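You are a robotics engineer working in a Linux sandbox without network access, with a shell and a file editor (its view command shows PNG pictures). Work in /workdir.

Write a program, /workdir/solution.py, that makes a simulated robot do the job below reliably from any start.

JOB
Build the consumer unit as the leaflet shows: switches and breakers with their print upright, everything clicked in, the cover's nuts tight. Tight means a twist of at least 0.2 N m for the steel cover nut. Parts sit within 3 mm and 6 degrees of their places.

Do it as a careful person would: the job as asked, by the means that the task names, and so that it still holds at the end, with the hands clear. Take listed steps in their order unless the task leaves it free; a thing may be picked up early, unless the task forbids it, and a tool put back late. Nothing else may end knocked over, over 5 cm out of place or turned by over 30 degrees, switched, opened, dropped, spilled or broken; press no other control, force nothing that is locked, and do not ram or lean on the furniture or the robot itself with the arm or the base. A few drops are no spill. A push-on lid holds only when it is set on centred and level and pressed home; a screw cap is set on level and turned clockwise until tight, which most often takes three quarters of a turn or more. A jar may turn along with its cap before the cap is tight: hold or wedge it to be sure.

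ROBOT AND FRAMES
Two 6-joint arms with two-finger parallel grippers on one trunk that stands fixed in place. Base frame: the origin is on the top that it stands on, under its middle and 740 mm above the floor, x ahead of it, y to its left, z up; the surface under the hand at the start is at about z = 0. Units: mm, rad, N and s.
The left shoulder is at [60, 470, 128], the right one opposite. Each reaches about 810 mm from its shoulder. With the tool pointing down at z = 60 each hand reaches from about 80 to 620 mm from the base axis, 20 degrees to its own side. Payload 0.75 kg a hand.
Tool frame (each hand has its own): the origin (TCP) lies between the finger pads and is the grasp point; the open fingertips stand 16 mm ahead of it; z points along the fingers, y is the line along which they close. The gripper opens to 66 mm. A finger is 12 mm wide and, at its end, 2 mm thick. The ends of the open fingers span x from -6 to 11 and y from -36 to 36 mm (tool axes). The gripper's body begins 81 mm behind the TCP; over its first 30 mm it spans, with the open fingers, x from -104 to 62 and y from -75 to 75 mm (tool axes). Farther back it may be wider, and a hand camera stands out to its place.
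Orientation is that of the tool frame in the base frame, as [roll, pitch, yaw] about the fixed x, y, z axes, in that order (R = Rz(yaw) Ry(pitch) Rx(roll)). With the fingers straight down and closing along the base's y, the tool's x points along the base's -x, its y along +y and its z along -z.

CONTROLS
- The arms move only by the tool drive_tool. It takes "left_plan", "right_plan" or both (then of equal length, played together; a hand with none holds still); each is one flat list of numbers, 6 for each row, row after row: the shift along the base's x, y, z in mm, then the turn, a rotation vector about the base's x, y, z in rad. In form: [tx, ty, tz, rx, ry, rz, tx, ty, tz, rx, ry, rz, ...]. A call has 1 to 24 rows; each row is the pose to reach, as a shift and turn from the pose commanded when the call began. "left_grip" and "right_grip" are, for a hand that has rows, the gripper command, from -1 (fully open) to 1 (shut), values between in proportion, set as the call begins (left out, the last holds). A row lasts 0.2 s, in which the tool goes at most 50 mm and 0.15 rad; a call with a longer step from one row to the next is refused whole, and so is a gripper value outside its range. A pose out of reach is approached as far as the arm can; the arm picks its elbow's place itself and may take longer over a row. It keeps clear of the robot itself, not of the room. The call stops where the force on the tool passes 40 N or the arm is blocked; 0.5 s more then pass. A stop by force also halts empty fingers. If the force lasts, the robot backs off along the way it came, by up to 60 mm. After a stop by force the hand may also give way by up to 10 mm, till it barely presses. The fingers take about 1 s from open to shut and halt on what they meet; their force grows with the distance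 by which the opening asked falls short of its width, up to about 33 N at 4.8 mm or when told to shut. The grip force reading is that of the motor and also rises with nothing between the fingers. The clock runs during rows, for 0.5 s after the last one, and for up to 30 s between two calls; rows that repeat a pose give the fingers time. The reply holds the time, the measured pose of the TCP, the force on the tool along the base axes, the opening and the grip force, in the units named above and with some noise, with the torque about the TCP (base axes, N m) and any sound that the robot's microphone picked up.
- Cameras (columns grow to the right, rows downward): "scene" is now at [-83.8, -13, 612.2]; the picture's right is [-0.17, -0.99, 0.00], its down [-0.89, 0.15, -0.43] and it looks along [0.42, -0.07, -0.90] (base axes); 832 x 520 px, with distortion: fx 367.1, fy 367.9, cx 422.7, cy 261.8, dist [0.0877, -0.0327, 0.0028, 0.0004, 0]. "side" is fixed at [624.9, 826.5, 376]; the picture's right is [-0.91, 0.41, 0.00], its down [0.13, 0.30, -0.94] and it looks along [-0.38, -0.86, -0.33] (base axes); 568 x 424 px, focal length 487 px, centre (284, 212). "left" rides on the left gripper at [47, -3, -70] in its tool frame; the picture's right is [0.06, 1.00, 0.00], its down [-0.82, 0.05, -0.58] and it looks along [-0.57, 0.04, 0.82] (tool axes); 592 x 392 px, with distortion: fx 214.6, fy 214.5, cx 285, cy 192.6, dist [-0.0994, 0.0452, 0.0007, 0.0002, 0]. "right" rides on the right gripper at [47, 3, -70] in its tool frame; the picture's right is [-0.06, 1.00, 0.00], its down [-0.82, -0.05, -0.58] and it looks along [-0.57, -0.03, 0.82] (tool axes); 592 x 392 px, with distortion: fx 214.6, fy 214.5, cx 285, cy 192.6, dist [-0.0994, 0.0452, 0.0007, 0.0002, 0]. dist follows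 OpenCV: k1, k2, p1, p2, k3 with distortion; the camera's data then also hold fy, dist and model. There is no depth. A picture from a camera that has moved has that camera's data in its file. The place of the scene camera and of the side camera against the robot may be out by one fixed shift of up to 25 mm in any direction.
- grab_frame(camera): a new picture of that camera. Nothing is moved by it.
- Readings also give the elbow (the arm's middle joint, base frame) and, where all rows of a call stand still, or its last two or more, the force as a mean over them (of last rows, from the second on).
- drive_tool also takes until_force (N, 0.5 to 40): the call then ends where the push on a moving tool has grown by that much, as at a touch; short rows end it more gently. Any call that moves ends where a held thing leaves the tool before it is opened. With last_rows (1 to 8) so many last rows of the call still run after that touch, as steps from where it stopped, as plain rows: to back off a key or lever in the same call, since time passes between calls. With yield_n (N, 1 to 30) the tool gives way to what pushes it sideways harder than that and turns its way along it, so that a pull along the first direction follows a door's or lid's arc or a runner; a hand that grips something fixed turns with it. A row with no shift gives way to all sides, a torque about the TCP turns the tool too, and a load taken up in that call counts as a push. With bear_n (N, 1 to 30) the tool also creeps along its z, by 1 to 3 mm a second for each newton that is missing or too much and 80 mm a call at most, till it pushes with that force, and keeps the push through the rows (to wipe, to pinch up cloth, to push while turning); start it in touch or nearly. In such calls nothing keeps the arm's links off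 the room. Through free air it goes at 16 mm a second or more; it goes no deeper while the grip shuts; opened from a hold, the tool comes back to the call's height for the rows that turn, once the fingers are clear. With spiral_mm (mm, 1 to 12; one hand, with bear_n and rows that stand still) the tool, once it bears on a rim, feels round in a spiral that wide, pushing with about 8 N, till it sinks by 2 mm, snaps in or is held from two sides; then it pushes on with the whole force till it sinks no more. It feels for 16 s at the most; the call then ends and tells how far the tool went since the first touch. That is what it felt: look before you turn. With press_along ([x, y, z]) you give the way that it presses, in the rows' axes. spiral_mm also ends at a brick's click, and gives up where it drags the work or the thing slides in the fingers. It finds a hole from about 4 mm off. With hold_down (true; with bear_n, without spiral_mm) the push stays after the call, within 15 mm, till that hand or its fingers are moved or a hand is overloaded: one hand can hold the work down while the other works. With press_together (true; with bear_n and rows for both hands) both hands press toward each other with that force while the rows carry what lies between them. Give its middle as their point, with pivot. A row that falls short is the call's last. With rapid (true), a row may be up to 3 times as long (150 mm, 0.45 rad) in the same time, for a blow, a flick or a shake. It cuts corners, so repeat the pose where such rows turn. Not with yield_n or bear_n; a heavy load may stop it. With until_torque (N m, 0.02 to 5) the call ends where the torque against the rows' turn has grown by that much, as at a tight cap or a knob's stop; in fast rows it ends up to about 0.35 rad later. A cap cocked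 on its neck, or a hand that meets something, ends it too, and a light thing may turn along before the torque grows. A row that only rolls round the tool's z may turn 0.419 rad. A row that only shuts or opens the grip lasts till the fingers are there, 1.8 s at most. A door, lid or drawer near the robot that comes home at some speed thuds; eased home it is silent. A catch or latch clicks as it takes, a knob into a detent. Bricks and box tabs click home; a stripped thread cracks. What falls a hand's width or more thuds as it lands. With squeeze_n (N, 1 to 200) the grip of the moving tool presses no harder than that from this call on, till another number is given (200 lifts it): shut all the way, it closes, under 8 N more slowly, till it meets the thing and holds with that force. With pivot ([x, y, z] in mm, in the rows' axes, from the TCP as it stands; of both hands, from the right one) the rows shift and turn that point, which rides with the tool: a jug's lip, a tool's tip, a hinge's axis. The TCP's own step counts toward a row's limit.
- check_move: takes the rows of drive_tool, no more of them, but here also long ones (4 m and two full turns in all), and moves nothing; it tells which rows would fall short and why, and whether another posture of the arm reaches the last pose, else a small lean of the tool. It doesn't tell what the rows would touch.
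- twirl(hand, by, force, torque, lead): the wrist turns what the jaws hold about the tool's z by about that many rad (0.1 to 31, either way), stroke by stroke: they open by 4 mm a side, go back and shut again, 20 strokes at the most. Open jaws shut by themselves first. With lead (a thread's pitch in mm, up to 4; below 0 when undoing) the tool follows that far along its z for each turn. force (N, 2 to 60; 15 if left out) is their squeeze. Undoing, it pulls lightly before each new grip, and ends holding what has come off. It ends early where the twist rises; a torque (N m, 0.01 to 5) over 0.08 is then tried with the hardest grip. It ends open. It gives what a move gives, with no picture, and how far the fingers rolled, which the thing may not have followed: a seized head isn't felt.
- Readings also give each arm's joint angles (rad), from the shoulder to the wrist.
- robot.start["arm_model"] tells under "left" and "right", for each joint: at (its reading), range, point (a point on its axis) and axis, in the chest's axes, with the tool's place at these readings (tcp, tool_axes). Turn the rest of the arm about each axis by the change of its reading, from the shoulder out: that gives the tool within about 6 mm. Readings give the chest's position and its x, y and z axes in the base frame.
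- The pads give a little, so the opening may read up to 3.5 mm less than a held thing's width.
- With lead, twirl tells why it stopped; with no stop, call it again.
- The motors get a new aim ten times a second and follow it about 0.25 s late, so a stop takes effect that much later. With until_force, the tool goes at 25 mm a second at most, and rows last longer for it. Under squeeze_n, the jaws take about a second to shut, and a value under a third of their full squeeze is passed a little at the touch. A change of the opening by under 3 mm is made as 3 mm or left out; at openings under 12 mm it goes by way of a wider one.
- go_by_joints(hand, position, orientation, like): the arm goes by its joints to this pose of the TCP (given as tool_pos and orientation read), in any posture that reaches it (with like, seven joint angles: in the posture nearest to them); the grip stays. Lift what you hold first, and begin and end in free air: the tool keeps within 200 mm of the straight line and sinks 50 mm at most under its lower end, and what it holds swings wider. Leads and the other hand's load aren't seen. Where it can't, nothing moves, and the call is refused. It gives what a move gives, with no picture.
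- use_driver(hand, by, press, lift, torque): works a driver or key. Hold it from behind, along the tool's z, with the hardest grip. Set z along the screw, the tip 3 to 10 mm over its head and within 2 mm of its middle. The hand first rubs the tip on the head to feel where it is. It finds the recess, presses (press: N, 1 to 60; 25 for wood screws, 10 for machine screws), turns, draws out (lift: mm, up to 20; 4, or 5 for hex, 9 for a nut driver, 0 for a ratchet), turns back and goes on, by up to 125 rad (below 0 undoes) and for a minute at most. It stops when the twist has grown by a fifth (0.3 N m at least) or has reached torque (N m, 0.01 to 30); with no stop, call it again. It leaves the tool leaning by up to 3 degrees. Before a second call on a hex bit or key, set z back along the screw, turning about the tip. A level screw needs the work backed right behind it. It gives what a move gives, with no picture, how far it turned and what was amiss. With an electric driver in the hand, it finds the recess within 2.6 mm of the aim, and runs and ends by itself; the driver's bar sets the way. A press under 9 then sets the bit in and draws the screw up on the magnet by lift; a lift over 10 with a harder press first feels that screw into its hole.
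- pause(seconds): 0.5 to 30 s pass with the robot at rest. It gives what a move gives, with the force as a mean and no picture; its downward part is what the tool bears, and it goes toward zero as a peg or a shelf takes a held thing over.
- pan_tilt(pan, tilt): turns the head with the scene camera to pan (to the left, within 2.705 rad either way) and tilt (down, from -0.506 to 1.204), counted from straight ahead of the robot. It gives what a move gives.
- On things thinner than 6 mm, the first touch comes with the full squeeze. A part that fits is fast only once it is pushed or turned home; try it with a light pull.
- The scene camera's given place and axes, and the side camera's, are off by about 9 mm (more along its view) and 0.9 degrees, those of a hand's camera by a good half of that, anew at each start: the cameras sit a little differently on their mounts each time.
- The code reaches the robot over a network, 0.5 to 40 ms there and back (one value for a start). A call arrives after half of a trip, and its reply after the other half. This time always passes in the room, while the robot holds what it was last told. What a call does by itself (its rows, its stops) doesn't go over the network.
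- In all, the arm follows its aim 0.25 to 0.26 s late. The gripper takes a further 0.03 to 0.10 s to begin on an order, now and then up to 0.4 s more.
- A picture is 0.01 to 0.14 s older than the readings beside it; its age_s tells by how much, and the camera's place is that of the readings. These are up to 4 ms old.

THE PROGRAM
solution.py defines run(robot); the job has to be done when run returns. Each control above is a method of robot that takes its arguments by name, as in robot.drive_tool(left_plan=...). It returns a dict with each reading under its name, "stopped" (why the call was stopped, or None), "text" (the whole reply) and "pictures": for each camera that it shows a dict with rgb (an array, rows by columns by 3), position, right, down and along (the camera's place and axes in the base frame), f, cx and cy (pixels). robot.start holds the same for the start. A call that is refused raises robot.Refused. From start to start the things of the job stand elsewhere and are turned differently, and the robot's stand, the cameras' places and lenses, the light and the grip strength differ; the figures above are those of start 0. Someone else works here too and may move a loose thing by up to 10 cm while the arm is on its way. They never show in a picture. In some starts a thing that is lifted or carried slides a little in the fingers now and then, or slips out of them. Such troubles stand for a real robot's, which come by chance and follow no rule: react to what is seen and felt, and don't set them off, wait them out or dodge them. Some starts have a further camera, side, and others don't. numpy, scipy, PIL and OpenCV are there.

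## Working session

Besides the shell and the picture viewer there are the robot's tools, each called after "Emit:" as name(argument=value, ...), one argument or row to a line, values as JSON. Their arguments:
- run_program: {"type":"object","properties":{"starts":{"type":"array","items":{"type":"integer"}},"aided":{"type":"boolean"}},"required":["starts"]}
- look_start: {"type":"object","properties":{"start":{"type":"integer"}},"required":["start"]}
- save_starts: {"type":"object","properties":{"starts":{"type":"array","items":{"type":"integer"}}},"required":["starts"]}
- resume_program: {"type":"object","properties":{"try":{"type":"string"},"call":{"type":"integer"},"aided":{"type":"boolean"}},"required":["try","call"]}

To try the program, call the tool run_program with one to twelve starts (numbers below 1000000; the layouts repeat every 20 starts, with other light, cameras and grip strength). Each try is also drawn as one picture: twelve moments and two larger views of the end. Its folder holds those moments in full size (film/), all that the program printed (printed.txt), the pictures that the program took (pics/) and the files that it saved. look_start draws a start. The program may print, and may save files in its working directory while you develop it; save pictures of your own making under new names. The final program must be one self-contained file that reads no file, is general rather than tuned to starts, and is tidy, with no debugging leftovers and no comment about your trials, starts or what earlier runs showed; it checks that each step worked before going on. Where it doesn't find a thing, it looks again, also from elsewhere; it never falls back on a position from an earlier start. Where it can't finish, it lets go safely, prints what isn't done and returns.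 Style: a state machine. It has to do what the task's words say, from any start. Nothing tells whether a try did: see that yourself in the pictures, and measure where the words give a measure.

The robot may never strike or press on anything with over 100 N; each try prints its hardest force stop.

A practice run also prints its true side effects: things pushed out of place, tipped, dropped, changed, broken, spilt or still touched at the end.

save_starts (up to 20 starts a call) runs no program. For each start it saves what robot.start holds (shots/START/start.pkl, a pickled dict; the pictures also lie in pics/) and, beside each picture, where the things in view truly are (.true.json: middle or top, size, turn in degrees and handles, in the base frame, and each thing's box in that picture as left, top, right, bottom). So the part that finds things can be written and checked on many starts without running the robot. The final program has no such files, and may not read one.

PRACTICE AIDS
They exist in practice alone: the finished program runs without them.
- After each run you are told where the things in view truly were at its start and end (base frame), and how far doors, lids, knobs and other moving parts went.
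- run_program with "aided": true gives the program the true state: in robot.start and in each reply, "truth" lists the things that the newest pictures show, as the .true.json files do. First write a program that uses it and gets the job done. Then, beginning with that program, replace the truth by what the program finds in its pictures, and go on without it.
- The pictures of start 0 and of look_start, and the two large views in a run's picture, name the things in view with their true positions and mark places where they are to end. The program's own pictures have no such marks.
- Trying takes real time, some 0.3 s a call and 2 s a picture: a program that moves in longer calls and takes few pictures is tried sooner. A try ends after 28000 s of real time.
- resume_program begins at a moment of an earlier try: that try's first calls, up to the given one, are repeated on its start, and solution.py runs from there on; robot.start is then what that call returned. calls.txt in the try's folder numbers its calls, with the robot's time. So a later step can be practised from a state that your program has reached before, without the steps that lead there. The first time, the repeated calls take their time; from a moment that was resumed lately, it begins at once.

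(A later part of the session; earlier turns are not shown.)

```bash
cd /workdir; cat src/f_view.py
```

```text
# ---------------------------------------------------------------- looking

TABLE = np.array([(30, -540), (670, 540)])
FEET = [(np.zeros(2), 68), *((shoulder[:2], 120) for shoulder in SHOULDERS.values())]
NUDGE = spread((5, 5, 0), (0, 0, 3))


def on_table(points):
    """Whether points lie over the table, and off the feet of the camera's post and of the arms."""
    flat = points[..., :2]
    off_feet = np.all([norm(flat - foot, axis=-1) > radius for foot, radius in FEET], 0)
    return ((flat > TABLE[0]) & (flat < TABLE[1])).all(-1) & off_feet


class Camera(Frame):
    def __init__(self, belief, name, local, doubt, parent=None):
        super().__init__(belief, local, doubt, parent)
        self.name, self.gains = name, np.ones(3)

    def balance(self, colours):
        """Sets the gains so that the bright, nearly grey ones among these colours come out grey."""
        for width in (0.22, 0.1):
            red, blue, bright = tints(colours)
            pale = (np.hypot(red, blue) < width) & (bright > 110) & (bright < 235)
            if pale.sum() > 20:
                grey = colours[pale & (bright > 0.7 * np.percentile(bright[pale], 90))]
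                change = np.median(grey[:, 1:2] / grey, axis=0)
                self.gains, colours = self.gains * change, colours * change


class Scene:
    """The things that are known, the ground under them, and the steps that are left."""

    def __init__(self):
        self.belief, self.steps = Belief(), list(STEPS)
        self.bench, self.base, self.parts, self.built = None, None, [], []

    @property
    def things(self):
        return [self.base] * bool(self.base) + self.parts

    def missing(self, kind):
        """How many more parts of a kind the steps call for than are known and not in doubt."""
        return sum(step[0] is kind for step in self.steps) - sum(part.kind is kind and part.misses < 2 for part in self.parts)

    def build_in(self, part):
        """Ticks a step off, and makes its part one with the base."""
        part.put(self.steps.pop(0)[1], spread(1, 1), self.base)
        self.parts.remove(part)
        self.built.append(part)
        self.base.kind = unit_of(self.built)

    def reopen(self, part):
        """Makes a built-in part one of its own again, and its step the next."""
        self.steps.insert(0, (part.kind, part.local))
        self.built.remove(part)
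        self.parts.append(part)
        self.base.kind = unit_of(self.built)

    def ground(self, points, margin=0):
        points = np.asarray(points, float)[..., :2]
        if not self.bench:
            return np.zeros(points.shape[:-1])
        local = (points - self.bench.pose[:2, 3]) @ self.bench.pose[:2, :2]
        return MAT_TOP * ((local > BENCH.shape.low[:2] - margin) & (local < BENCH.shape.high[:2] + margin)).all(-1)

    def over_base(self, kind, T):
        """Whether a part at a pose reaches in over the base's rim."""
        if not kind.entry:
            return False
        local = apply(inverse(self.base.pose) @ T, kind.beads)
        return (np.abs(local[:, :2]) < BASE.shape.high[:2] - 6).all(1).any()

    def taken(self, kind, T):
        """Whether a part at a pose would be where one of its family is built in."""
        middle = apply(T, kind.shape.middle)
        return any(kind in FAMILY[part.kind] and norm(part.middle - middle) < 11 for part in self.built)

    def laid(self, kind, R, middle, shift, turn):
        """Where a thing comes to rest over a point, and the doubt about that, which is more on the mat's edge."""
        T = kind.resting(R, middle, 0)
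        hull = apply(T, kind.shape.hull)
        feet = hull[hull[:, 2] < MAT_TOP - 1]
        under = self.ground(feet + 4 * unit(feet - feet.mean(0)))
        if np.ptp(under) == 0:
            tilt = min(0.4, 17 / kind.shape.radius)
            return shifted(T, UP * under[0]), spread((shift, shift, 0.35), (tilt, tilt, turn))
        tilt = min(12, 450 / np.ptp(feet[:, :2], axis=0).min())
        return shifted(T, UP * (under.mean() + self.ground(middle)) / 2), spread((shift, shift, 4), (tilt, tilt, turn))

    def blindness(self, part, eye):
        """How poor the view of a part is from a place: hidden, untelling, or the same as an earlier one."""
        points = apply(part.pose, part.kind.shape.face[:20]) - eye
        others = [(thing.kind.shape, shifted(thing.pose, -eye)) for thing in self.things if thing is not part]
        hidden = (cast(others, unit(points))[0] < norm(points, axis=1)).mean()
        return 4 * hidden + 8 * part.untold(eye) + 2 * sum(norm(eye - vantage) < 70 for vantage in part.vantages)

    def settle(self, part):
        """Corrects the belief by the fact that a loose part touches the ground and doesn't sink into it."""
        if not part.kind.entry or part.parent or self.over_base(part.kind, part.pose):
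            return
        for _ in range(3):
            points = apply(part.pose, part.kind.beads)
            least, most = (points[:, 2] - self.ground(points, margin) for margin in (2.5, -2.5))
            gaps = least if least.min() > 0 else most
            if least.min() > 1.5 or most.min() < -1:
                self.belief.update(part.slopes(points[gaps.argmin()])[2:3], np.eye(1), -gaps.min(keepdims=True))


class Sighting:
    """A kind of part, fitted to a picture from a guess at its pose, and how well it suits the picture.

    If its kind is in doubt, its twins are tried too, and a nut has to show its hole.
    """

    def __init__(self, view, kind, guess, doubt, others, in_doubt=False, tries=1):
        eye, picture, fits = view.camera.pose, view.picture, []
        into = lever(np.zeros(3), eye[:3, :3].T)
        for seed in range(tries):
            fits.append(Fit(picture, kind.shape, inverse(eye) @ guess, into @ doubt @ into.T + spread(0.2, 0.1), others, seed))
            if fits[-1].match > 0.88 or not fits[-1].searched:
                break
        fit = max(fits, key=lambda fit: fit.match)
        if in_doubt and kind in TWINS:
            kind = max(TWINS[kind], key=lambda twin: Surface(picture, twin.shape, fit.pose, others, 66.1).evidence)
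        self.picture, self.kind, self.fit, self.pose = picture, kind, fit, eye @ fit.pose
        self.surface = Surface(picture, kind.shape, fit.pose, others)
        if in_doubt and kind is NUT:
            fit.match *= min(1.0, self.ring(0, 4) / 0.8)
        spare = fit.match - (0.8 if kind is NUT else 0.62 if not kind.entry and self.surface.share < 0.15 else 0.7)
        self.good = spare > 0 and self.surface.match + min(spare, 0.1) > 0.6 and fit.support > 10 \
            and not view.scene.taken(kind, self.pose)
        self.merit = self.surface.evidence + 8 * (fit.hits - 0.6) @ (fit.outline.length * fit.outline.weight)
        self.merit *= 0.8 if kind.rare[kind.stance_of(self.pose)] else 1
        if kind.round:
            self.merit *= fit.match ** (5 if kind is NUT else 1) / mottling(picture, kind.shape, fit.pose)

    def rank(self):
        """Its merit against the same part the other way round: a grommet's shading tells, and a nut's hub if it should show."""
        if self.kind is GROMMET:
            return (misfit(self.picture, self.kind.shape, self.fit.pose) + 1e-3) ** -2
        return self.merit * (5 * self.ring(6, 8) ** 2 if self.kind is NUT and inverse(self.fit.pose)[2, 3] < 0 else 1)

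    def ring(self, inner, outer):
        """The share of a round part's edges between two radii that show."""
        radii = norm(self.fit.outline.points[:, :2], axis=1)
        hits = self.fit.hits[(radii > inner) & (radii < outer)]
        return hits.sum() / (len(hits) + 0.12)


class Guesses:
    """A kind's stances over spots on the ground, scored by how much of the free picture they explain."""

    def __init__(self, view, kind, spots, pitch, free, rare):
        shape, picture = kind.shape, view.picture
        self.picture, self.kind, self.into = picture, kind, inverse(view.camera.pose)
        turned = (self.into[:3, :3] @ kind.stances).transpose(1, 0, 2)
        paint, edges = shape.face_paint[:80], np.flatnonzero(shape.sharp & ~shape.drawn)
        self.area = np.float32(shape.face_area * np.bincount(shape.face_paint)[paint] / np.bincount(paint)[paint])
        materials, layer = np.unique(paint, return_inverse=True)
        self.worth = np.array([picture.evidence(material) for material in materials])
        self.layer = np.int32(layer * len(free))
        core = (shape.face - shape.middle) * (0.75 if kind.round else 1)
        self.face, self.normal = (np.float32(turned @ v[:80].T) for v in (core, shape.face_normal))
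        edges = edges[np.argsort(shape.edge_lot[edges])[:110]]
        self.edge, self.run, self.left, self.right = (np.float32(turned @ v[edges].T) for v in (
            shape.edge - shape.middle, unit(shape.run), shape.left, shape.right))

        spots = np.column_stack([spots, view.scene.ground(spots)])
        around = spots + np.vstack([np.eye(3)[:2], -np.eye(3)[:2], [0, 0, 0]])[:, None] * shape.radius / 3
        around = apply(self.into, around + UP * kind.heights.mean())
        at = picture.index(*picture.pixel(*around.T))
        likely = ((self.worth[np.bincount(layer).argmax(), at] > 0.3) & free[at]).any(1)
        distance = np.median(norm(around[:, likely], axis=2)) if likely.any() else 1000
        self.edges = picture.edges(int(np.clip(0.8 * pitch * picture.f / distance, 2, 12)))
        stances = np.flatnonzero(rare | ~kind.rare)
        self.stance = np.tile(stances, likely.sum())
        self.middle = np.repeat(spots[likely], len(stances), 0) + kind.heights[self.stance, None] * UP
        self.score = np.zeros(len(self.stance))
        for count, least in ((16, 0.1), (48, 0.3)):
            self.keep(self.by_colour(np.arange(len(self.score)), free, count)[1] > least)
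        self.rescore(np.arange(len(self.score)), free)

    def keep(self, which):
        self.stance, self.middle, self.score = self.stance[which], self.middle[which], self.score[which]

    def batches(self, rows):
        """The guesses, some at a time: their stances, their middles and the directions from these to the camera."""
        for i in range(0, len(rows), 500):
            middle = np.float32(apply(self.into, self.middle[rows[i:i + 500]]))
            yield slice(i, i + 500), self.stance[rows[i:i + 500]], middle.T[..., None], -unit(middle).T[..., None]

    def by_colour(self, rows, free, count=80):
        """The evidence of the faces, and that for each square mm of them."""
        score, whole = np.zeros((2, len(rows)))
        for part, stance, middle, sight in self.batches(rows):
            area = np.maximum((self.normal[:, stance, :count] * sight).sum(0), 0) * self.area[:count]
            at = self.picture.index(*self.picture.pixel(*(middle + self.face[:, stance, :count])))
            score[part] = (area * free.take(at) * self.worth.take(self.layer[:count] + at)).sum(1)
            whole[part] = area.sum(1)
        return score, score / (whole + 1)

    def by_edges(self, rows, free):
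        """The share of the edges that show."""
        share = np.zeros(len(rows))
        for part, stance, middle, sight in self.batches(rows):
            left, right = ((normal[:, stance] * sight).sum(0) > 0 for normal in (self.left, self.right))
            points, run = middle + self.edge[:, stance], self.run[:, stance]
            u, v = run[:2] - points[:2] * (run[2] / np.maximum(points[2], 1))
            at, length = self.picture.index(*self.picture.pixel(*points)), np.sqrt(u * u + v * v + 1e-6)
            weight = ((left != right) + np.float32(0.3) * (left & right)) * length
            hits = (self.edges[0].take(at) * (v * v - u * u) - self.edges[1].take(at) * 2 * u * v) / length ** 2
            share[part] = (np.where(free.take(at), np.maximum(hits, 0), 0.25) * weight).sum(1) / (weight.sum(1) + 1e-6)
        return share

    def rescore(self, rows, free):
        colour, density = self.by_colour(rows, free)
        self.score[rows] = 0
        rows, colour = rows[density > 0.3], colour[density > 0.3]
        self.score[rows] = colour * np.maximum(self.by_edges(rows, free) - 0.15, 0) ** 1.5
        self.keep(self.score > 0)

    def take(self, place, reach):
        """Takes the guesses near a place out, and yields the best of those that differ."""
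        near = norm(self.middle[:, :2] - place[:2], axis=1) < reach
        rows, chosen = np.flatnonzero(near), []
        for row in rows[np.argsort(-self.score[rows])][:150]:
            R, middle = self.kind.stances[self.stance[row]], self.middle[row]
            if all(norm(middle - at) > 0.7 * reach or self.kind.turn_between(R, other) > 0.45 for other, at in chosen):
                chosen.append((R, middle))
                yield self.score[row] * 0.93 ** len(chosen), self.kind, R, middle
        self.keep(~near)


class View:
    """One picture, and what it tells about the scene. robot lists the shapes of the arms with their poses."""

    def __init__(self, scene, camera, shot, robot):
        self.scene, self.camera, self.shot = scene, camera, shot
        self.picture = Picture(shot, camera.gains)
        self.robot = [(shape, inverse(camera.pose) @ T) for shape, T in robot]

    def placed(self, without=None):
        into = inverse(self.camera.pose)
        return self.robot + [(thing.kind.shape, into @ thing.pose) for thing in self.scene.things if thing is not without]

    def slopes(self, frame, point):
        return (frame.slopes(point) if frame else 0) - self.camera.slopes(point)

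    def doubt(self, frame, point):
        slopes = self.slopes(frame, point)
        return slopes @ self.scene.belief.covariance @ slopes.T

    def sight(self, thing, slack=np.zeros((6, 6)), in_doubt=False):
        into = lever(np.zeros(3), thing.parent.pose[:3, :3]) if thing.parent else np.eye(6)
        doubt = self.doubt(thing, thing.pose[:3, 3]) + into @ slack @ into.T
        return Sighting(self, thing.kind, thing.pose, doubt, self.placed(thing), in_doubt, 3)

    def take(self, thing, fit):
        """Lets a fit of a thing correct the belief."""
        eye, distance = self.camera.pose, norm(fit.pose[:3, 3])
        floor = spread(0.1 + 0.0006 * distance, 0.1 + 5 / fit.shape.radius)
        floor[:3, :3] += np.outer(fit.pose[:3, 3], fit.pose[:3, 3]) * (0.002 + 0.1 / fit.shape.radius) ** 2
        softer = np.linalg.inv(np.eye(6) + fit.information @ floor)
        pull = fit.pull + fit.information @ difference(fit.pose, inverse(eye) @ thing.pose)
        slopes = lever(np.zeros(3), eye[:3, :3].T) @ self.slopes(thing, thing.pose[:3, 3])
        self.scene.belief.update(slopes, softer @ fit.information, softer @ pull)

    def track(self, thing, slack=None):
        """Corrects the belief by a thing where it is expected, or shifted within a slack; tells whether it showed."""
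        sighting = self.sight(thing)
        if slack is not None and not (sighting.good and sighting.fit.match > 0.85):
            wider = self.sight(thing, slack)
            if wider.good and (not sighting.good or wider.fit.match > sighting.fit.match + 0.04):
                sighting = wider
                thing.loosen(slack)
        if sighting.good:
            self.take(thing, sighting.fit)
            self.scene.settle(thing)
        return sighting.good

    def best_way_round(self, sighting, thing):
        """A sighting of a thing, or a better one with the thing turned end for end."""
        rivals = [Sighting(self, sighting.kind, sighting.pose @ flip, spread(2.5, 3), self.placed(thing), True, 2)
                  for flip in sighting.kind.flips]
        return max([sighting, *rivals], key=lambda rival: (rival.good, rival.rank))

    def on_ground(self, pixels):
        """Where the rays through pixels meet the table; far off for those that don't."""
        rays, eye = self.picture.rays(pixels) @ self.camera.pose[:3, :3].T, self.camera.pose[:3, 3]
        return eye[:2] + rays[..., :2] * eye[2] / np.maximum(-rays[..., 2:], 1e-3)

    def over_table(self):
        """Every third pixel of those that show the table or what lies on it."""
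        pixels = np.mgrid[:self.picture.width:3, :self.picture.height:3].reshape(2, -1).T
        return pixels[on_table(self.on_ground(pixels)) & self.picture.usable(pixels)]

    def find_bench(self):
        picture, pixels = self.picture, self.over_table()
        blue = picture.suits([MATERIAL['mat']])[MATERIAL['mat']].reshape(picture.valid.shape) > 0.5
        pixels = pixels[cv2.erode(blue.astype(np.uint8), np.ones((5, 5))).take(picture.index(*pixels.T)) > 0]
        if len(pixels) < 200:
            return None
        middle, size, angle = cv2.minAreaRect(np.float32(self.on_ground(pixels)))
        R = rot_z((radians(angle) + pi / 2 * (size[0] < size[1])) % pi - pi)
        guess = pose(R, np.array([*middle, MAT_TOP]) - R[:, 1] * BENCH.shape.middle[1])
        sighting = Sighting(self, BENCH, guess, spread((15, 15, 1), (0.1, 0.1, 2)) + self.doubt(None, guess[:3, 3]), [])
        return sighting if sighting.fit.match > 0.55 else None

    def free(self, without):
        """The pixels that neither the robot nor a known thing covers."""
        placed = self.placed(without) + [(BENCH.shape, inverse(self.camera.pose) @ self.scene.bench.pose)]
        solids = [apply(T, corners) for shape, T in placed for corners, material in shape.solids
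                  if material not in ('mat', 'wood')]
        return (self.picture.valid & ~self.picture.covered(solids, 1)).ravel()

    def find(self, kinds, centre, radius, without=None, rare=False, patience=4):
        """Yields the best sighting at each place near a point where something unexplained looks like these kinds."""
        scene, size = self.scene, kinds[0].shape.radius
        pitch, reach = max(4.0, size / 11), 8 + 0.3 * size
        spots = np.mgrid[-radius:radius:pitch, -radius:radius:pitch].reshape(2, -1).T
        spots = spots[(norm(spots, axis=1) <= radius) & on_table(spots + centre[:2])] + centre[:2]
        free = self.free(without)
        lists = [Guesses(self, kind, spots, pitch, free, rare) for kind in kinds]
        while patience and any(len(guesses.score) for guesses in lists):
            first = max(lists, key=lambda guesses: guesses.score.max(initial=0))
            place = first.middle[first.score.argmax()]
            tries = sorted((guess for guesses in lists for guess in guesses.take(place, reach)), key=lambda t: -t[0])
            sightings, others = [], self.placed(without)
            for score, kind, R, middle in tries[:8]:
                if score > 0.3 * tries[0][0]:
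                    guess, doubt = scene.laid(kind, R, middle, pitch, 8)
                    doubt += self.doubt(scene.bench, guess[:3, 3])
                    sightings.append(Sighting(self, kind, guess, doubt, others, in_doubt=True))
            best = max(sightings, key=lambda sighting: sighting.merit)
            if not best.good:
                patience -= 1
                continue
            yield best
            free = self.free(without)
            for guesses in lists:
                guesses.rescore(np.flatnonzero(norm(guesses.middle - place, axis=1) < 170), free)

    def adopt(self, sighting, thing=None):
        """Makes a sighting a new loose thing, or the new state of a known one, and returns that."""
        scene, kind = self.scene, sighting.kind
        up = sighting.pose[:3, :3] @ kind.stances[kind.stance_of(sighting.pose), 2]
        local, doubt = scene.laid(kind, rot_between(up, UP) @ sighting.pose[:3, :3],
                                  apply(sighting.pose, kind.shape.middle), 50, 20)
        askew = max(0.0, math.acos(min(up[2], 1)) - radians(3))
        doubt += spread((0, 0, askew * kind.shape.radius), math.degrees(askew))
        if scene.over_base(kind, sighting.pose):
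            local, doubt = sighting.pose, spread(10, 10)
        thing = thing or Thing(scene.belief, kind, local, doubt)
        thing.kind = kind
        thing.put(local, doubt)
        self.take(thing, sighting.fit)
        scene.settle(thing)
        return thing

    def find_again(self, thing, radius):
        """Looks afresh at what lies near a thing's place, and tells whether it is there."""
        kinds = FAMILY.get(thing.kind, [thing.kind])
        sightings = [self.sight(thing, in_doubt=True),
                     *itertools.islice(self.find(kinds, thing.middle, radius, thing, True, 2), 1)]
        best = self.best_way_round(max(sightings, key=lambda sighting: (sighting.good, sighting.merit)), thing)
        return best.good and bool(self.adopt(best, thing))

    def surface(self, thing):
        return Surface(self.picture, thing.kind.shape, inverse(self.camera.pose) @ thing.pose, self.placed(thing))

    def follow_up(self, thing):
        """Tracks a loose thing whose place is in plain view; looks round for it if it has gone, and at last forgets it."""
        if self.surface(thing).share > 0.5:
            thing.misses = 0 if self.track(thing, NUDGE) or self.find_again(thing, 130) else thing.misses + 1
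            if thing.misses > 2 and thing in self.scene.parts:
                self.scene.parts.remove(thing)

    def take_stock(self, centre, radius, rare):
        """Adopts the missing parts that show near a point."""
        for family in FAMILIES:
            found = self.find(family, centre, radius, rare=rare)
            while max(map(self.scene.missing, family)) > 0 and (sighting := next(found, None)):
                self.scene.parts.append(self.adopt(sighting))
```

```bash
cd /workdir; cat src/i_arm.py
```

```text
# ---------------------------------------------------------------- driving the arms

STIFFNESS = np.array([43, 265, 227, 78, 37, 10.4])
RUB, RUB_PER_LOAD = np.array([4.5, 3.5, 2.5, 5, 3.7, 6.7]) / 1000, np.array([0, 1.5, 2.2, 0, 0, 0]) / 1000
AIM_NOISE = 0.0025
WOBBLE = spread(1.2, 0.35)
SUBSETS = np.array(list(itertools.product((0, 1), repeat=6)))


class Setback(Exception):
    """Something did not go as it should."""


class Lag:
    """How far an arm's joints trail their aims, by their load and by friction; learnt as they move."""

    def __init__(self):
        self.gains = np.tile([0.0, 1.0, 1.0], (6, 1))
        self.doubt = np.tile(np.diag([0.002, 0.2, 0.3]) ** 2, (6, 1, 1))

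    @staticmethod
    def terms(loads, way):
        return np.column_stack([np.ones(6), -0.75 * loads / STIFFNESS, (RUB + RUB_PER_LOAD * np.abs(loads)) * way])

    def at(self, loads, way):
        return (self.terms(loads, way) * self.gains).sum(1)

    def learn(self, loads, way, lag):
        terms, surprise = self.terms(loads, way), np.clip(lag - self.at(loads, way), -0.01, 0.01)
        for j in np.flatnonzero(np.abs(way) > 0.9):
            self.doubt[j] += np.diag([0.0003, 0.005, 0.02]) ** 2
            across = self.doubt[j] @ terms[j]
            gain = across / (terms[j] @ across + AIM_NOISE ** 2)
            self.gains[j] += gain * surprise[j]
            self.doubt[j] -= np.outer(gain, across)


class Arm:
    """An arm with its gripper and camera. Its joint angles q are those that give the tool's true pose.

    It is adrift after a stop, which leaves it unclear what it was last told.
    """

    def __init__(self, rig, side):
        belief, start = rig.scene.belief, rig.robot.start
        self.rig, self.side, self.lag = rig, side, Lag()
        self.held = self.grip = self.commanded = None
        self.calibrated = self.shut = self.adrift = False
        self.linkage = Linkage(belief, side)
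        self.wobble = Frame(belief, np.eye(4), WOBBLE, self.linkage)
        self.tool = Frame(belief, np.eye(4), spread(1.2, 0.35), self.wobble)
        self.read(start)
        mount = inverse(self.reading) @ camera_pose(start['pictures'][side])
        into = lever(np.zeros(3), mount[:3, :3])
        self.camera = Camera(belief, side, mount, into @ spread((5, 5, 9), 0.5) @ into.T, self.tool)
        self.home = joints_for(side, pose(pointing(0), SHOULDERS[side] * (5, 1, 1.8)))

    @property
    def q(self):
        return joints_for(self.side, self.tool.pose)

    @property
    def emptied(self):
        """Whether the fingers have shut farther than the grip on the part allows."""
        return self.opening < self.grip.width - 5

    def read(self, reply):
        self.opening, self.force = reply[f'{self.side}_gripper_width'], np.array(reply[f'{self.side}_force'])
        self.reading = pose(Rotation.from_euler('xyz', reply[f'{self.side}_orientation']).as_matrix(),
                            reply[f'{self.side}_tool_pos'])
        self.twist = -self.reading[:3, 2] @ reply[f'{self.side}_ft_torque']
        q = joints_for(self.side, self.reading)
        moved = norm(q - self.linkage.q)
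        self.linkage.read(q)
        if moved > 0.005:
            kept = math.exp(-moved / 2)
            self.wobble.local = blend(np.eye(4), self.wobble.local, kept)
            self.wobble.belief.fade(self.wobble, kept, WOBBLE * (1 - kept ** 2) + spread(0.15, 0.05))

    def beads(self):
        hand = hand_beads(round(self.opening))
        return np.vstack([hand, carried(self.held.kind, self.held.local)]) if self.held else hand

    def shapes(self):
        posture = self.linkage.posture
        return [(HAND_SHAPE, self.tool.pose), (fingers(self.opening), self.tool.pose),
                (FOREARM_SHAPE, pose(posture.forearm, posture.elbow)),
                (UPPER_ARM_SHAPE, pose(posture.upper_arm, posture.shoulder))]

    def actual_grip(self):
        """The grip as the part truly sits in the fingers; it won't do for seating if the part has slid far."""
        tool = inverse(self.held.local)
        slid = norm(apply(tool, TIP) - apply(self.grip.tool, TIP)) > 9 or tool[2, 2] > -0.62
        return Grip(tool, self.grip.width, np.inf if slid else self.grip.seating)

    def send(self, poses, turn=0.145, **options):
        """Commands the tool's readings through poses, a row each, and tells why it stopped short if it did."""
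        rows, last = [], self.commanded
        for T in poses:
            step = difference(T, last)
            count = math.ceil(max(norm(step[:3]) / 49, norm(step[3:]) / turn, 0.5))
            rows, last = rows + [nudged(last, step * (i + 1) / count) for i in range(count)], T
        while rows:
            plan = [difference(T, self.commanded) for T in rows[:24]]
            plan = list(itertools.takewhile(lambda row: norm(row[3:]) < 2.85, plan))
            reply = self.rig.call('drive_tool', **{f'{self.side}_plan': np.ravel(plan).tolist()}, **options)
            if reply['stopped']:
                self.commanded, self.adrift = Posture(self.side, self.resting_aim()).tool, True
                return reply['stopped']
            self.commanded, rows = rows[len(plan) - 1], rows[len(plan):]
        return None

    def resting_aim(self, way=0.0):
        """The aim that keeps the joints where they stand."""
        return self.linkage.q + self.lag.at(self.linkage.loads, way)

    def moor(self):
        """Settles what the arm was last told, if a stop has left that unclear."""
        if self.adrift:
            with contextlib.suppress(Setback):
                self.jump(joints_for(self.side, self.commanded))

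    def drive(self, readings, ways, free=True):
        """Drives the joints through readings, aiming past them by their lag."""
        self.moor()
        aims = [q + self.lag.at(Posture(self.side, q).loads(), way) for q, way in zip(readings, ways)]
        if stopped := self.send(Posture(self.side, aims + aims[-1:]).tool):
            raise Setback(f'the {self.side} arm stopped: {stopped}')
        if free and not self.adrift:
            if norm(difference(Posture(self.side, readings[-1]).tool, self.reading)[:3]) > 14:
                raise Setback(f'the {self.side} arm is held up')
            self.lag.learn(self.linkage.loads, ways[-1], aims[-1] - self.linkage.q)

    def readings_for(self, tools):
        q = joints_for(self.side, tools @ inverse(self.wobble.local @ self.tool.local))
        return q - [self.linkage.offsets(Posture(self.side, row).loads()) for row in q]

    def jump(self, q):
        """Goes straight to joint readings, which also settles what the arm was last told."""
        T, sign = Posture(self.side, q).tool, -np.sign(SHOULDERS[self.side][1])
        self.rig.call('go_by_joints', hand=self.side, position=T[:3, 3].tolist(),
                      orientation=Rotation.from_matrix(T[:3, :3]).as_euler('xyz').tolist(),
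                      like=np.insert(q * (sign, 1, 1, sign, 1, sign), 2, 0).tolist())
        self.commanded, self.adrift = T, False

    def follow(self, path, pace, free=True):
        """Follows joint angles at a pace in mm a row, given for each of them, easing in and out."""
        lengths = norm(np.diff(path, axis=0) * levers(self.side, path), axis=1)
        steps = np.array([difference(B, A) for A, B in itertools.pairwise(Posture(self.side, path).tool)])
        time = np.append(0, np.cumsum(1e-6 + np.max([lengths / np.broadcast_to(pace, len(path))[1:],
                                                     norm(steps[:, :3], axis=1) / 43, norm(steps[:, 3:], axis=1) / 0.13], 0)))
        shares = np.cumsum([0.5] + [1] * max(0, math.ceil(time[-1] - 1.12)) + [0.5, 0.12])
        rows = np.column_stack([np.interp(shares / shares[-1] * time[-1], time, q) for q in path.T])
        readings = self.readings_for(Posture(self.side, rows).tool)
        steps = np.diff([self.linkage.q, *readings], axis=0)
        steps[-1] += steps[-2]
        self.drive(readings, np.clip(steps / 0.002, -1, 1), free)

    def glide(self, goals, pace=12, free=True):
        """Moves the tool along straight lines to one pose after another."""
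        line = [self.tool.pose]
        for goal in goals:
            line += [blend(line[-1], goal, share) for share in np.linspace(0, 1, 9)[1:]]
        path = joints_for(self.side, np.array(line))
        if leeway(path).min() < min(-0.15, leeway(path[0]) - 0.05):
            raise Setback(f'the {self.side} arm can not go there')
        self.follow(path, pace, free)

    def align(self, frame, goal, tolerance, tries=6):
        """Nudges a frame that rides on the tool to a pose, by the fewest joints that will do."""
        weights = lever(np.zeros(3), goal[:3, :3].T) / tolerance[:, None]
        for _ in range(tries):
            error = weights @ difference(goal, frame.pose)
            if np.abs(error).max() < 1:
                break
            slopes = weights @ self.linkage.posture.jacobian(frame.pose[:3, 3]) * SUBSETS[1:, None]
            steps = np.linalg.solve(slopes.transpose(0, 2, 1) @ slopes + 100 * np.eye(6), (error @ slopes)[..., None])
            left = ((error - (slopes @ steps)[..., 0]) ** 2).sum(1) + (slopes ** 2).sum((1, 2)) * AIM_NOISE ** 2 / 2
            if left.min() > 0.75 * error @ error:
                break
            step = steps[left.argmin(), :, 0]
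            self.drive([self.linkage.q + step], [np.sign(step)])
        return np.abs(weights @ difference(goal, frame.pose)).max()

    def lower(self, frame, goal):
        """Lowers a frame that rides on the tool to a pose till it rests on something, and tells how far short it is."""
        above = difference(frame.pose, goal)[2]
        for height in np.linspace(above, 0, math.ceil(above / 7) + 1)[1:]:
            for _ in range(2):
                self.glide([shifted(goal, height * UP) @ inverse(frame.local)], 4, False)
                if (above := difference(frame.pose, goal)[2]) < height + 4:
                    break
            else:
                break
        return above

    def bear(self, force):
        """Aims the joints, from where they stand, so that they push what the fingers hold down with a force."""
        self.moor()
        point = self.held.middle if self.held else apply(self.tool.pose, TIP * Z)
        torques = -force * self.linkage.posture.jacobian(point)[2] / 1000
        aims = self.resting_aim(0.5 * np.tanh(torques / 0.3)) + torques / STIFFNESS
        return self.send([blend(self.commanded, Posture(self.side, aims).tool, share) for share in (0.5, 1, 1)])

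    def roll(self, to, pace=0.4, **options):
        """Turns the wrist alone to an angle, and tells why it stopped short if it did."""
        start = joints_for(self.side, self.commanded)[5]
        angles = np.linspace(0, to - start, math.ceil(abs(to - start) / pace) + 1)[1:]
        return self.send([self.commanded @ pose(rot_z(angle)) for angle in angles], 0.41, **options)

    def wring(self, twist):
        """Turns the wrist on in small steps till its torque reads that much, and tells whether it came to that."""
        for _ in range(10):
            step = min((twist - self.twist) / STIFFNESS[5], 0.05) + 0.015
            self.roll(min(joints_for(self.side, self.commanded)[5] + step, 3.05))
            if self.twist > twist or self.emptied:
                break
        return self.twist > twist and not self.emptied

    def jaws(self, opening):
        self.shut = opening == 0
        self.send([self.commanded], **{f'{self.side}_grip': 1 - 2 * min(opening, OPEN) / OPEN})


class Rig:
    """The robot's controls, with what they tell kept up to date.

    latches counts those that were heard to click in, less those that popped out again with the hands at popped_at.
    """

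    def __init__(self, robot, scene):
        self.robot, self.scene, self.time = robot, scene, 0.0
        self.heard_click, self.latches, self.popped_at = False, 0, None
        self.arms = [Arm(self, side) for side in SHOULDERS]
        self.head = Camera(scene.belief, 'scene', np.eye(4), spread(16, 1))

    def call(self, control, **arguments):
        try:
            reply = getattr(self.robot, control)(**arguments)
        except self.robot.Refused as refusal:
            raise Setback(f'{control} was refused: {refusal}')
        if control != 'grab_frame':
            self.time = reply['t']
            for arm in self.arms:
                arm.read(reply)
        for sound in re.findall('snap|click|pop', ' '.join(re.findall('(?m)^heard:.*', reply['text']))):
            self.heard_click = sound != 'pop'
            self.latches += 1 if self.heard_click else -1
            if not self.heard_click:
                self.popped_at = np.array([arm.tool.pose[:2, 3] for arm in self.arms])
        return reply

    def other(self, arm):
        return self.arms[arm is self.arms[0]]

    def room(self, arm, without=None):
        """What an arm has to keep clear of."""
        other = self.other(arm)
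        return Room.of(self.scene, without or arm.held).with_arm(Posture(other.side, other.q), other.opening)

    def travel(self, arm, goal):
        """Takes an arm to joint angles by a way that keeps clear, after the other arm has made room."""
        other = self.other(arm)
        if not other.held and goal is not arm.home and norm(other.q - other.home) > 0.2:
            self.travel(other, other.home)
        room, beads = self.room(arm), arm.beads()
        corners = route(room, arm.side, arm.q, goal, beads)
        if corners is None:
            raise Setback(f'the {arm.side} arm finds no clear way')
        path = sampled(arm.side, corners, 14)
        arm.follow(path, np.clip(2 * room.clearance(*beads_at(arm.side, path, beads)) - 5, 12, 55))

    def park(self):
        for arm in self.arms:
            if norm(arm.q - arm.home) > 0.2:
                self.travel(arm, arm.home)

    def withdraw(self, arm):
        """Takes a hand away from whatever it is near: upward with its part, or backward without it if that sticks."""
        arm.moor()
        if arm.held and self.hemmed_in(arm):
            with contextlib.suppress(Setback):
                arm.glide([shifted(arm.tool.pose, 50 * UP)], 8, False)
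            if arm.adrift:
                arm.held.put(arm.held.pose, spread(5, 5))
                arm.held = None
        if not arm.held:
            if arm.shut and arm.opening > 3:
                arm.jaws(arm.opening + 10)
            for way in [-arm.tool.pose[:3, 2], UP] * self.hemmed_in(arm):
                with contextlib.suppress(Setback):
                    return arm.glide([shifted(arm.tool.pose, 50 * way)], 8, False)

    def hemmed_in(self, arm):
        return bool(self.room(arm).clearance(*beads_at(arm.side, arm.q[None], arm.beads()))[0] < 15)

    def aim_at(self, point, distance, arms, blindness=lambda eye: 0):
        """Points the handiest of these arms at a point, from a distance, and returns it."""
        tools = np.array([pose(R, point - R @ (-0.2 * distance, 0, distance)) for R in (
            pointing(facing, lean) for facing in np.arange(12) * pi / 6 for lean in (0, 0.3, 0.6, 0.9))])
        options = []
        for arm in arms:
            q = joints_for(arm.side, tools)
            costs = strain(arm.side, tools, MAT_TOP) + 0.15 * norm(q - arm.q, axis=1)
            options += [(cost + blindness((tool @ arm.camera.local)[:3, 3]), arm, goal)
                        for cost, tool, goal in zip(costs, tools, q) if np.isfinite(cost)]
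        for _, arm, goal in sorted(options, key=lambda option: option[0]):
            if Room.of(self.scene, None).clearance(*beads_at(arm.side, goal[None], hand_beads(OPEN)))[0] > 22:
                self.travel(arm, goal)
                if arm.opening < OPEN - 3:
                    arm.jaws(OPEN)
                return arm
        if distance > 300:
            raise Setback('no hand can look there')
        return self.aim_at(point, distance + 40, arms, blindness)

    def shoot(self, camera):
        return self.call('grab_frame', camera=camera.name)['pictures'][camera.name]

    def overview(self, aim=None):
        """A view from the head, after turning it to a pan and tilt if these are given."""
        if aim:
            self.call('pan_tilt', pan=aim[0], tilt=aim[1])
        shot, robot = self.shoot(self.head), [shape for arm in self.arms for shape in arm.shapes()]
        if aim:
            self.head.put(camera_pose(shot), spread(16, 1))
            view = View(self.scene, self.head, shot, robot)
            self.head.balance(view.picture.colours(view.over_table()))
        return View(self.scene, self.head, shot, robot)

    def look(self, arm):
        """A view from a hand; until it is calibrated, its fingers and its colour cast are found in it first."""
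        shot, robot = self.shoot(arm.camera), self.other(arm).shapes()
        view = View(self.scene, arm.camera, shot, robot)
        if not arm.calibrated:
            fit = find_fingers(view.picture, arm.opening, inverse(arm.camera.local))
            if fit.match > 0.6:
                view.take(arm.tool, fit)
            arm.camera.balance(view.picture.colours(view.over_table()))
            view = View(self.scene, arm.camera, shot, robot)
        into = inverse(arm.camera.local)
        view.picture.blank_out(view.picture.covered([apply(into, c) for c, _ in finger_solids(arm.opening)], 3))
        return view
```

```bash
cd /workdir; cat dev/hooks.py; cat dev/ed.py; cat dev/mk.py; cat tmp/solution_devstub.py; cat tmp/hs4.py; ls; ls runs 2>/dev/null | tail
```

```text
"""logging hooks, exec'd in the src namespace (ROBOT = recording robot)"""
import time as _time, pickle as _pickle
np.set_printoptions(suppress=True,precision=1,linewidth=200,floatmode='fixed')
KEY={'base':BASE,'cover':COVER,'grommet':GROMMET,'busbar':BUSBAR,'earth':EARTH_BAR,'neutral':NEUTRAL_BAR,'main':MAIN_SWITCH,'trip':TRIP_SWITCH,'yellow b':YELLOW,'blue b':BLUE,'green b':GREEN,'blanking':BLANK}
def kind_of(t): return next((k for a,k in KEY.items() if a in t['name']),None)
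def fs(d): return '[%.1f %.1f %.1f|%.1f %.1f %.1f]'%(*d[:3],*np.degrees(d[3:]))
def true_of(thing):
    c=[t for t in ROBOT.truth or [] if kind_of(t) and kind_of(t).name==thing.kind.name]
    return min(c,key=lambda t:norm(thing.middle-t['centre'])) if c else None
def vs_truth(thing):
    t=true_of(thing)
    return '' if t is None else 'err%s tilt %.0f/%.0f'%(thing.middle-t['centre'],np.degrees(np.arccos(np.clip(thing.pose[2,2],-1,1))),t['tilt'])
def wrap(cls,name):
    old=getattr(cls,name)
    def deco(f):
        @functools.wraps(old)
        def new(*a,**k): return f(old,*a,**k)
        setattr(cls,name,new)
    return deco
for _n in [n for n in vars(Job) if n in 'prepare calibrate survey choose search inspect plan pick set_down hand_over seat insert lift press regrip tighten release check tick_off recover give_up finish make_room shove'.split()]:
    @wrap(Job,_n)
    def _(old,self):
        if 'ON_STATE' in globals(): ON_STATE(self,old.__name__)
        c=_time.process_time(); print('== %s  #%d t%.0f'%(old.__name__,ROBOT.n,ROBOT.t),self.part.kind.name if self.part and old.__name__ not in('tick_off','choose','survey','search','calibrate') else '')
        try: return old(self)
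        finally:
            if old.__name__=='plan' and self.move:
                m=self.move; print('   ->',m.action,m.arm.side,'grip z',m.grip.tool[:3,2],'w',m.grip.width,'tilt %.0f'%np.degrees(np.arccos(-m.station.tool[2,2])),'at',m.station.tool[:3,3],'tight %.1f'%m.station.empty.tightest,'q',np.degrees(joints_for(m.arm.side,m.station.tool)).round())
            if _time.process_time()-c>3: print('   cpu %.1f'%(_time.process_time()-c))
@wrap(View,'sight')
def _(old,self,thing,*a,**k):
    s=old(self,thing,*a,**k); keep(self,s); return s
SIGHTS=[]; KEEP=1
def keep(view,s):
    s.n=ROBOT.n; SIGHTS.append(s); del SIGHTS[:-KEEP]
    if KEEP>1:
        import copy; s.picture=copy.copy(view.picture); s.picture.maps={}
@wrap(View,'track')
def _(old,self,thing,*a,**k):
    before=inverse(self.camera.pose)@thing.pose; ok=old(self,thing,*a,**k); s=SIGHTS[-1]; d=difference(inverse(self.camera.pose)@thing.pose,before); R=before[:3,:3].T
    print('   %s #%d %s m%.2f c%.2f n%.0f'%('track' if ok else 'LOST ',ROBOT.n,thing.kind.name[:8],s.fit.match,s.surface.match,s.fit.support),fs(np.r_[R@d[:3],R@d[3:]]),vs_truth(thing)); return ok
@wrap(View,'adopt')
def _(old,self,s,*a,**k):
    th=old(self,s,*a,**k); keep(self,s)
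    print('   adopt #%d %s m%.2f c%.2f n%.0f'%(ROBOT.n,s.kind.name,s.fit.match,s.surface.match,s.fit.support),th.middle,vs_truth(th)); return th
@wrap(Arm,'align')
def _(old,self,frame,goal,*a,**k):
    n=ROBOT.n; R=lever(np.zeros(3),goal[:3,:3].T); d=R@difference(frame.pose,goal); r=old(self,frame,goal,*a,**k)
    print('   align',fs(d),'->',fs(R@difference(frame.pose,goal)),'%d nudges'%(ROBOT.n-n)); return r
@wrap(Arm,'bear')
def _(old,self,*a,**k):
    p=self.tool.pose[:3,3].copy(); r=old(self,*a,**k); print('   bear %.0f'%a[-1],'read',self.force,'|%.0f|'%norm(self.force),'moved',self.tool.pose[:3,3]-p,r or ''); return r
@wrap(Arm,'jaws')
def _(old,self,w,*a,**k):
    r=old(self,w,*a,**k)
    if w==0: print('   shut',self.opening)
    return r
@wrap(Rig,'call')
def _(old,self,control,**k):
    r=old(self,control,**k); h=[l for l in r['text'].splitlines() if l.startswith('heard')]
    if r.get('stopped') or h: print('   !! #%d'%ROBOT.n,control,r.get('stopped') or '',h)
    return r
def dump_scene(scene,name='scene.pkl'):
    _pickle.dump([(t.kind.name,t.pose) for t in [scene.bench]+scene.things],open(name,'wb'))
_ff=find_fingers
def find_fingers(picture,opening,guess):
    f=_ff(picture,opening,guess); print('   fingers m%.2f'%f.match,fs(difference(f.pose,guess))); return f
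@wrap(Arm,'lower')
def _(old,self,frame,goal,*a,**k):
    r=old(self,frame,goal,*a,**k); R=lever(np.zeros(3),goal[:3,:3].T); print('   lower',fs(R@difference(frame.pose,goal)),'read',self.force); return r
def in_base(thing):
    t=true_of(thing); b=[t for t in ROBOT.truth or [] if kind_of(t) is BASE]
    if not t or not b: return ''
    W=pose(rot_z(radians(b[0]['yaw'])),(*b[0]['centre'][:2],9)); return 'TRUE in base %s tilt %s yaw %s base %s %s'%(apply(inverse(W),t['centre'])-thing.kind.shape.middle,t['tilt'],t['yaw'],b[0]['centre'],b[0]['yaw'])

@wrap(Arm,'roll')
def _(old,self,to,*a,**k):
    r=old(self,to,*a,**k)
    if to>-2: print('   roll %.2f -> %.2f twist %.2f'%(to,self.linkage.q[5],self.twist),'pos',self.tool.pose[:3,3],'f',self.force,'w',self.opening)
    return r
@wrap(Job,'is_in')
def _(old,self,part):
    r=old(self,part)
    if part.parent and norm(self.off_seat(part)[:3])<40: print('   is_in',r,fs(self.off_seat(part)),in_base(part))
    return r
@wrap(Scene,'build_in')
def _(old,self,part):
    print('   BUILT',part.kind.name,fs(difference(part.local,min(self.steps[0][1]@part.kind.same,key=lambda T:norm(T-part.local)))),in_base(part)); return old(self,part)
@wrap(View,'best_way_round')
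def _(old,self,s,thing):
    r=old(self,s,thing)
    if r is not s: print('   flipped %s m%.2f %.0f -> %s m%.2f %.0f'%(s.kind.name,s.fit.match,s.merit,r.kind.name,r.fit.match,r.merit))
    return r
@wrap(View,'find_again')
def _(old,self,thing,radius):
    r=old(self,thing,radius)
    if not r: print('   NOT FOUND again #%d'%ROBOT.n,thing.kind.name,radius,thing.middle,vs_truth(thing))
    return r
@wrap(Arm,'drive')
def _(old,self,readings,ways,free=True):
    try: return old(self,readings,ways,free)
    finally:
        d=difference(Posture(self.side,readings[-1]).tool,self.reading)[:3]
        if free and norm(d)>7: print('   short',d)
@wrap(Arm,'moor')
def _(old,self):
    if self.adrift:
        p=self.reading; old(self); print('   moor',fs(difference(self.reading,p)),self.force,'ADRIFT' if self.adrift else '')
@wrap(Arm,'wring')
def _(old,self,t):
    r=old(self,t); print('   wring',r); return r
def sub(f,a,b,n=1):
    f=f if '/' in f else '/workdir/src/'+f+'.py'*(not f.endswith('.py'))
    s=open(f).read(); assert s.count(a)>=1,(f,a); assert n==0 or s.count(a)==n,(f,a,s.count(a)); open(f,'w').write(s.replace(a,b))
"""loads the src parts as one namespace"""
import glob,sys,pickle,os,re
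sys.path.insert(0,'/workdir/dev')
def source(upto='z'):
    return ''.join(open(f).read() for f in sorted(glob.glob('/workdir/src/*.py')) if os.path.basename(f)[0]<=upto)
def load_src(ns,upto='z'):
    for f in sorted(glob.glob('/workdir/src/*.py')):
        if os.path.basename(f)[0]<=upto: exec(compile(open(f).read(),f,'exec'),ns)
def load(run):
    import cv2,numpy as np
    L=pickle.load(open(f'/workdir/runs/{run}/log.pkl','rb'))
    for e in L: e['pic']['rgb']=cv2.imdecode(np.frombuffer(e['pic']['rgb'],np.uint8),1)[...,::-1].copy()
    return L
def overlay(pic,fits,sc=2,crop=None,pad=25):
    import cv2,numpy as np
    im=cv2.resize(np.clip(pic.rgb,0,255).astype(np.uint8),None,fx=sc,fy=sc,interpolation=cv2.INTER_CUBIC); allp=[]
    for f in fits:
        o=f.outline
        if not len(o): continue
        px=pic.project(o.points@f.pose[:3,:3].T+f.pose[:3,3]); allp.append(px)
        hits=getattr(f,'hits',np.zeros(len(px)))
        if len(hits)!=len(px): hits=np.zeros(len(px))
        for p,hh,w in zip(px,hits,o.weight):
            c=((0,255,0) if w>.5 else (0,220,255)) if hh>.5 else (255,0,255)
            cv2.circle(im,tuple(np.round(((p+.5)*sc-.5)*8).astype(int)),7,c,-1,cv2.LINE_AA,3)
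    if crop=='auto' and allp:
        a=np.vstack(allp); lo=np.maximum(a.min(0)-pad,0); hi=a.max(0)+pad; crop=(*lo,*hi)
    if crop is not None and crop!='auto': im=im[int(crop[1]*sc):int(crop[3]*sc),int(crop[0]*sc):int(crop[2]*sc)]
    return im
def replies(run):
    out=[]; f=open(f'/workdir/runs/{run}/replies.pkl','rb')
    while True:
        try: out.append(pickle.load(f))
        except Exception: return out
import sys
sys.path.insert(0, '/workdir/dev')
import devrun
def run(robot):
    devrun.main(robot, '/workdir/dev/x_part.py', 13000)
"""seat test offline on hand pictures that show a hole: hs4.py RUN t0 t1"""
__name__='x'; exec(open('/workdir/tmp/hs.py').read())
import re as _re
TR=open('/workdir/tmp/truth.txt').read().split('--- start ')
def truth(run,what):
    n=int(run.split('start')[1])%20; blk=next(b for b in TR[1:] if int(b.split()[0])==n)
    return np.array([[float(x) for x in _re.findall(r'-?\d+\.?\d*',l)][:7] for l in blk.splitlines() if what in l])
def hand_view(run,name,opening=66):
    shot=shot_of(run,name); v=truth(run,'unit base')[0]
    sc=Scene(); sc.base=Thing(sc.belief,BASE,pose(rot_z(radians(v[6])),(v[0],v[1],9)),spread(1,.3))
    sc.bench=Thing(sc.belief,BENCH,pose(None,(5000,0,9)),spread(1,1))
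    cam=Camera(sc.belief,'x',camera_pose(shot),spread(8,3)); cam.gains=gains_of(shot)
    view=View(sc,cam,shot,[]); view.picture=pic_of(shot,opening)[0]
    return sc,view
if len(sys.argv)>1 and sys.argv[1]!='-':
  for a in sys.argv[1:]:
    run,t0,t1=a.split(':'); g,p=tp.timed(run)
    for (n,t),q in zip(g,p):
        name=os.path.basename(q)[:-4]
        if not float(t0)<=t<=float(t1) or 'scene' in name: continue
        sc,view=hand_view(run,name)
        seats=[sc.base.pose@s for k,s in STEPS[:2]]
        ok=[view.picture.shows(apply(inverse(view.camera.pose),s[:3,3])[None])[0] and norm(s[:3,3]-view.camera.pose[:3,3])<260 for s in seats]
        if not any(ok) or not (view.track(sc.base,spread(10,4)) and view.track(sc.base)): continue
        for i in np.flatnonzero(ok):
            seat=sc.base.pose@STEPS[i][1]
            s=Sighting(view,GROMMET,shifted(seat,3*UP),spread(5,10),view.placed(),tries=3)
            print(run[-3:],'%.0f'%t,name,'hole',i,'d%.0f'%norm(seat[:3,3]-view.camera.pose[:3,3]),'G' if s.good else '-','m%.2f c%.2f n%.0f'%(s.fit.match,s.surface.match,s.fit.support),rel(seat,s.pose)[:5],flush=True)
dev
pics
runs
shots
solution.py
src
start0
tmp
028_start214
028_start215
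028_start216
028_start217
028_start218
028_start219
028_start220
028_start222
028_start224
028_start231
```

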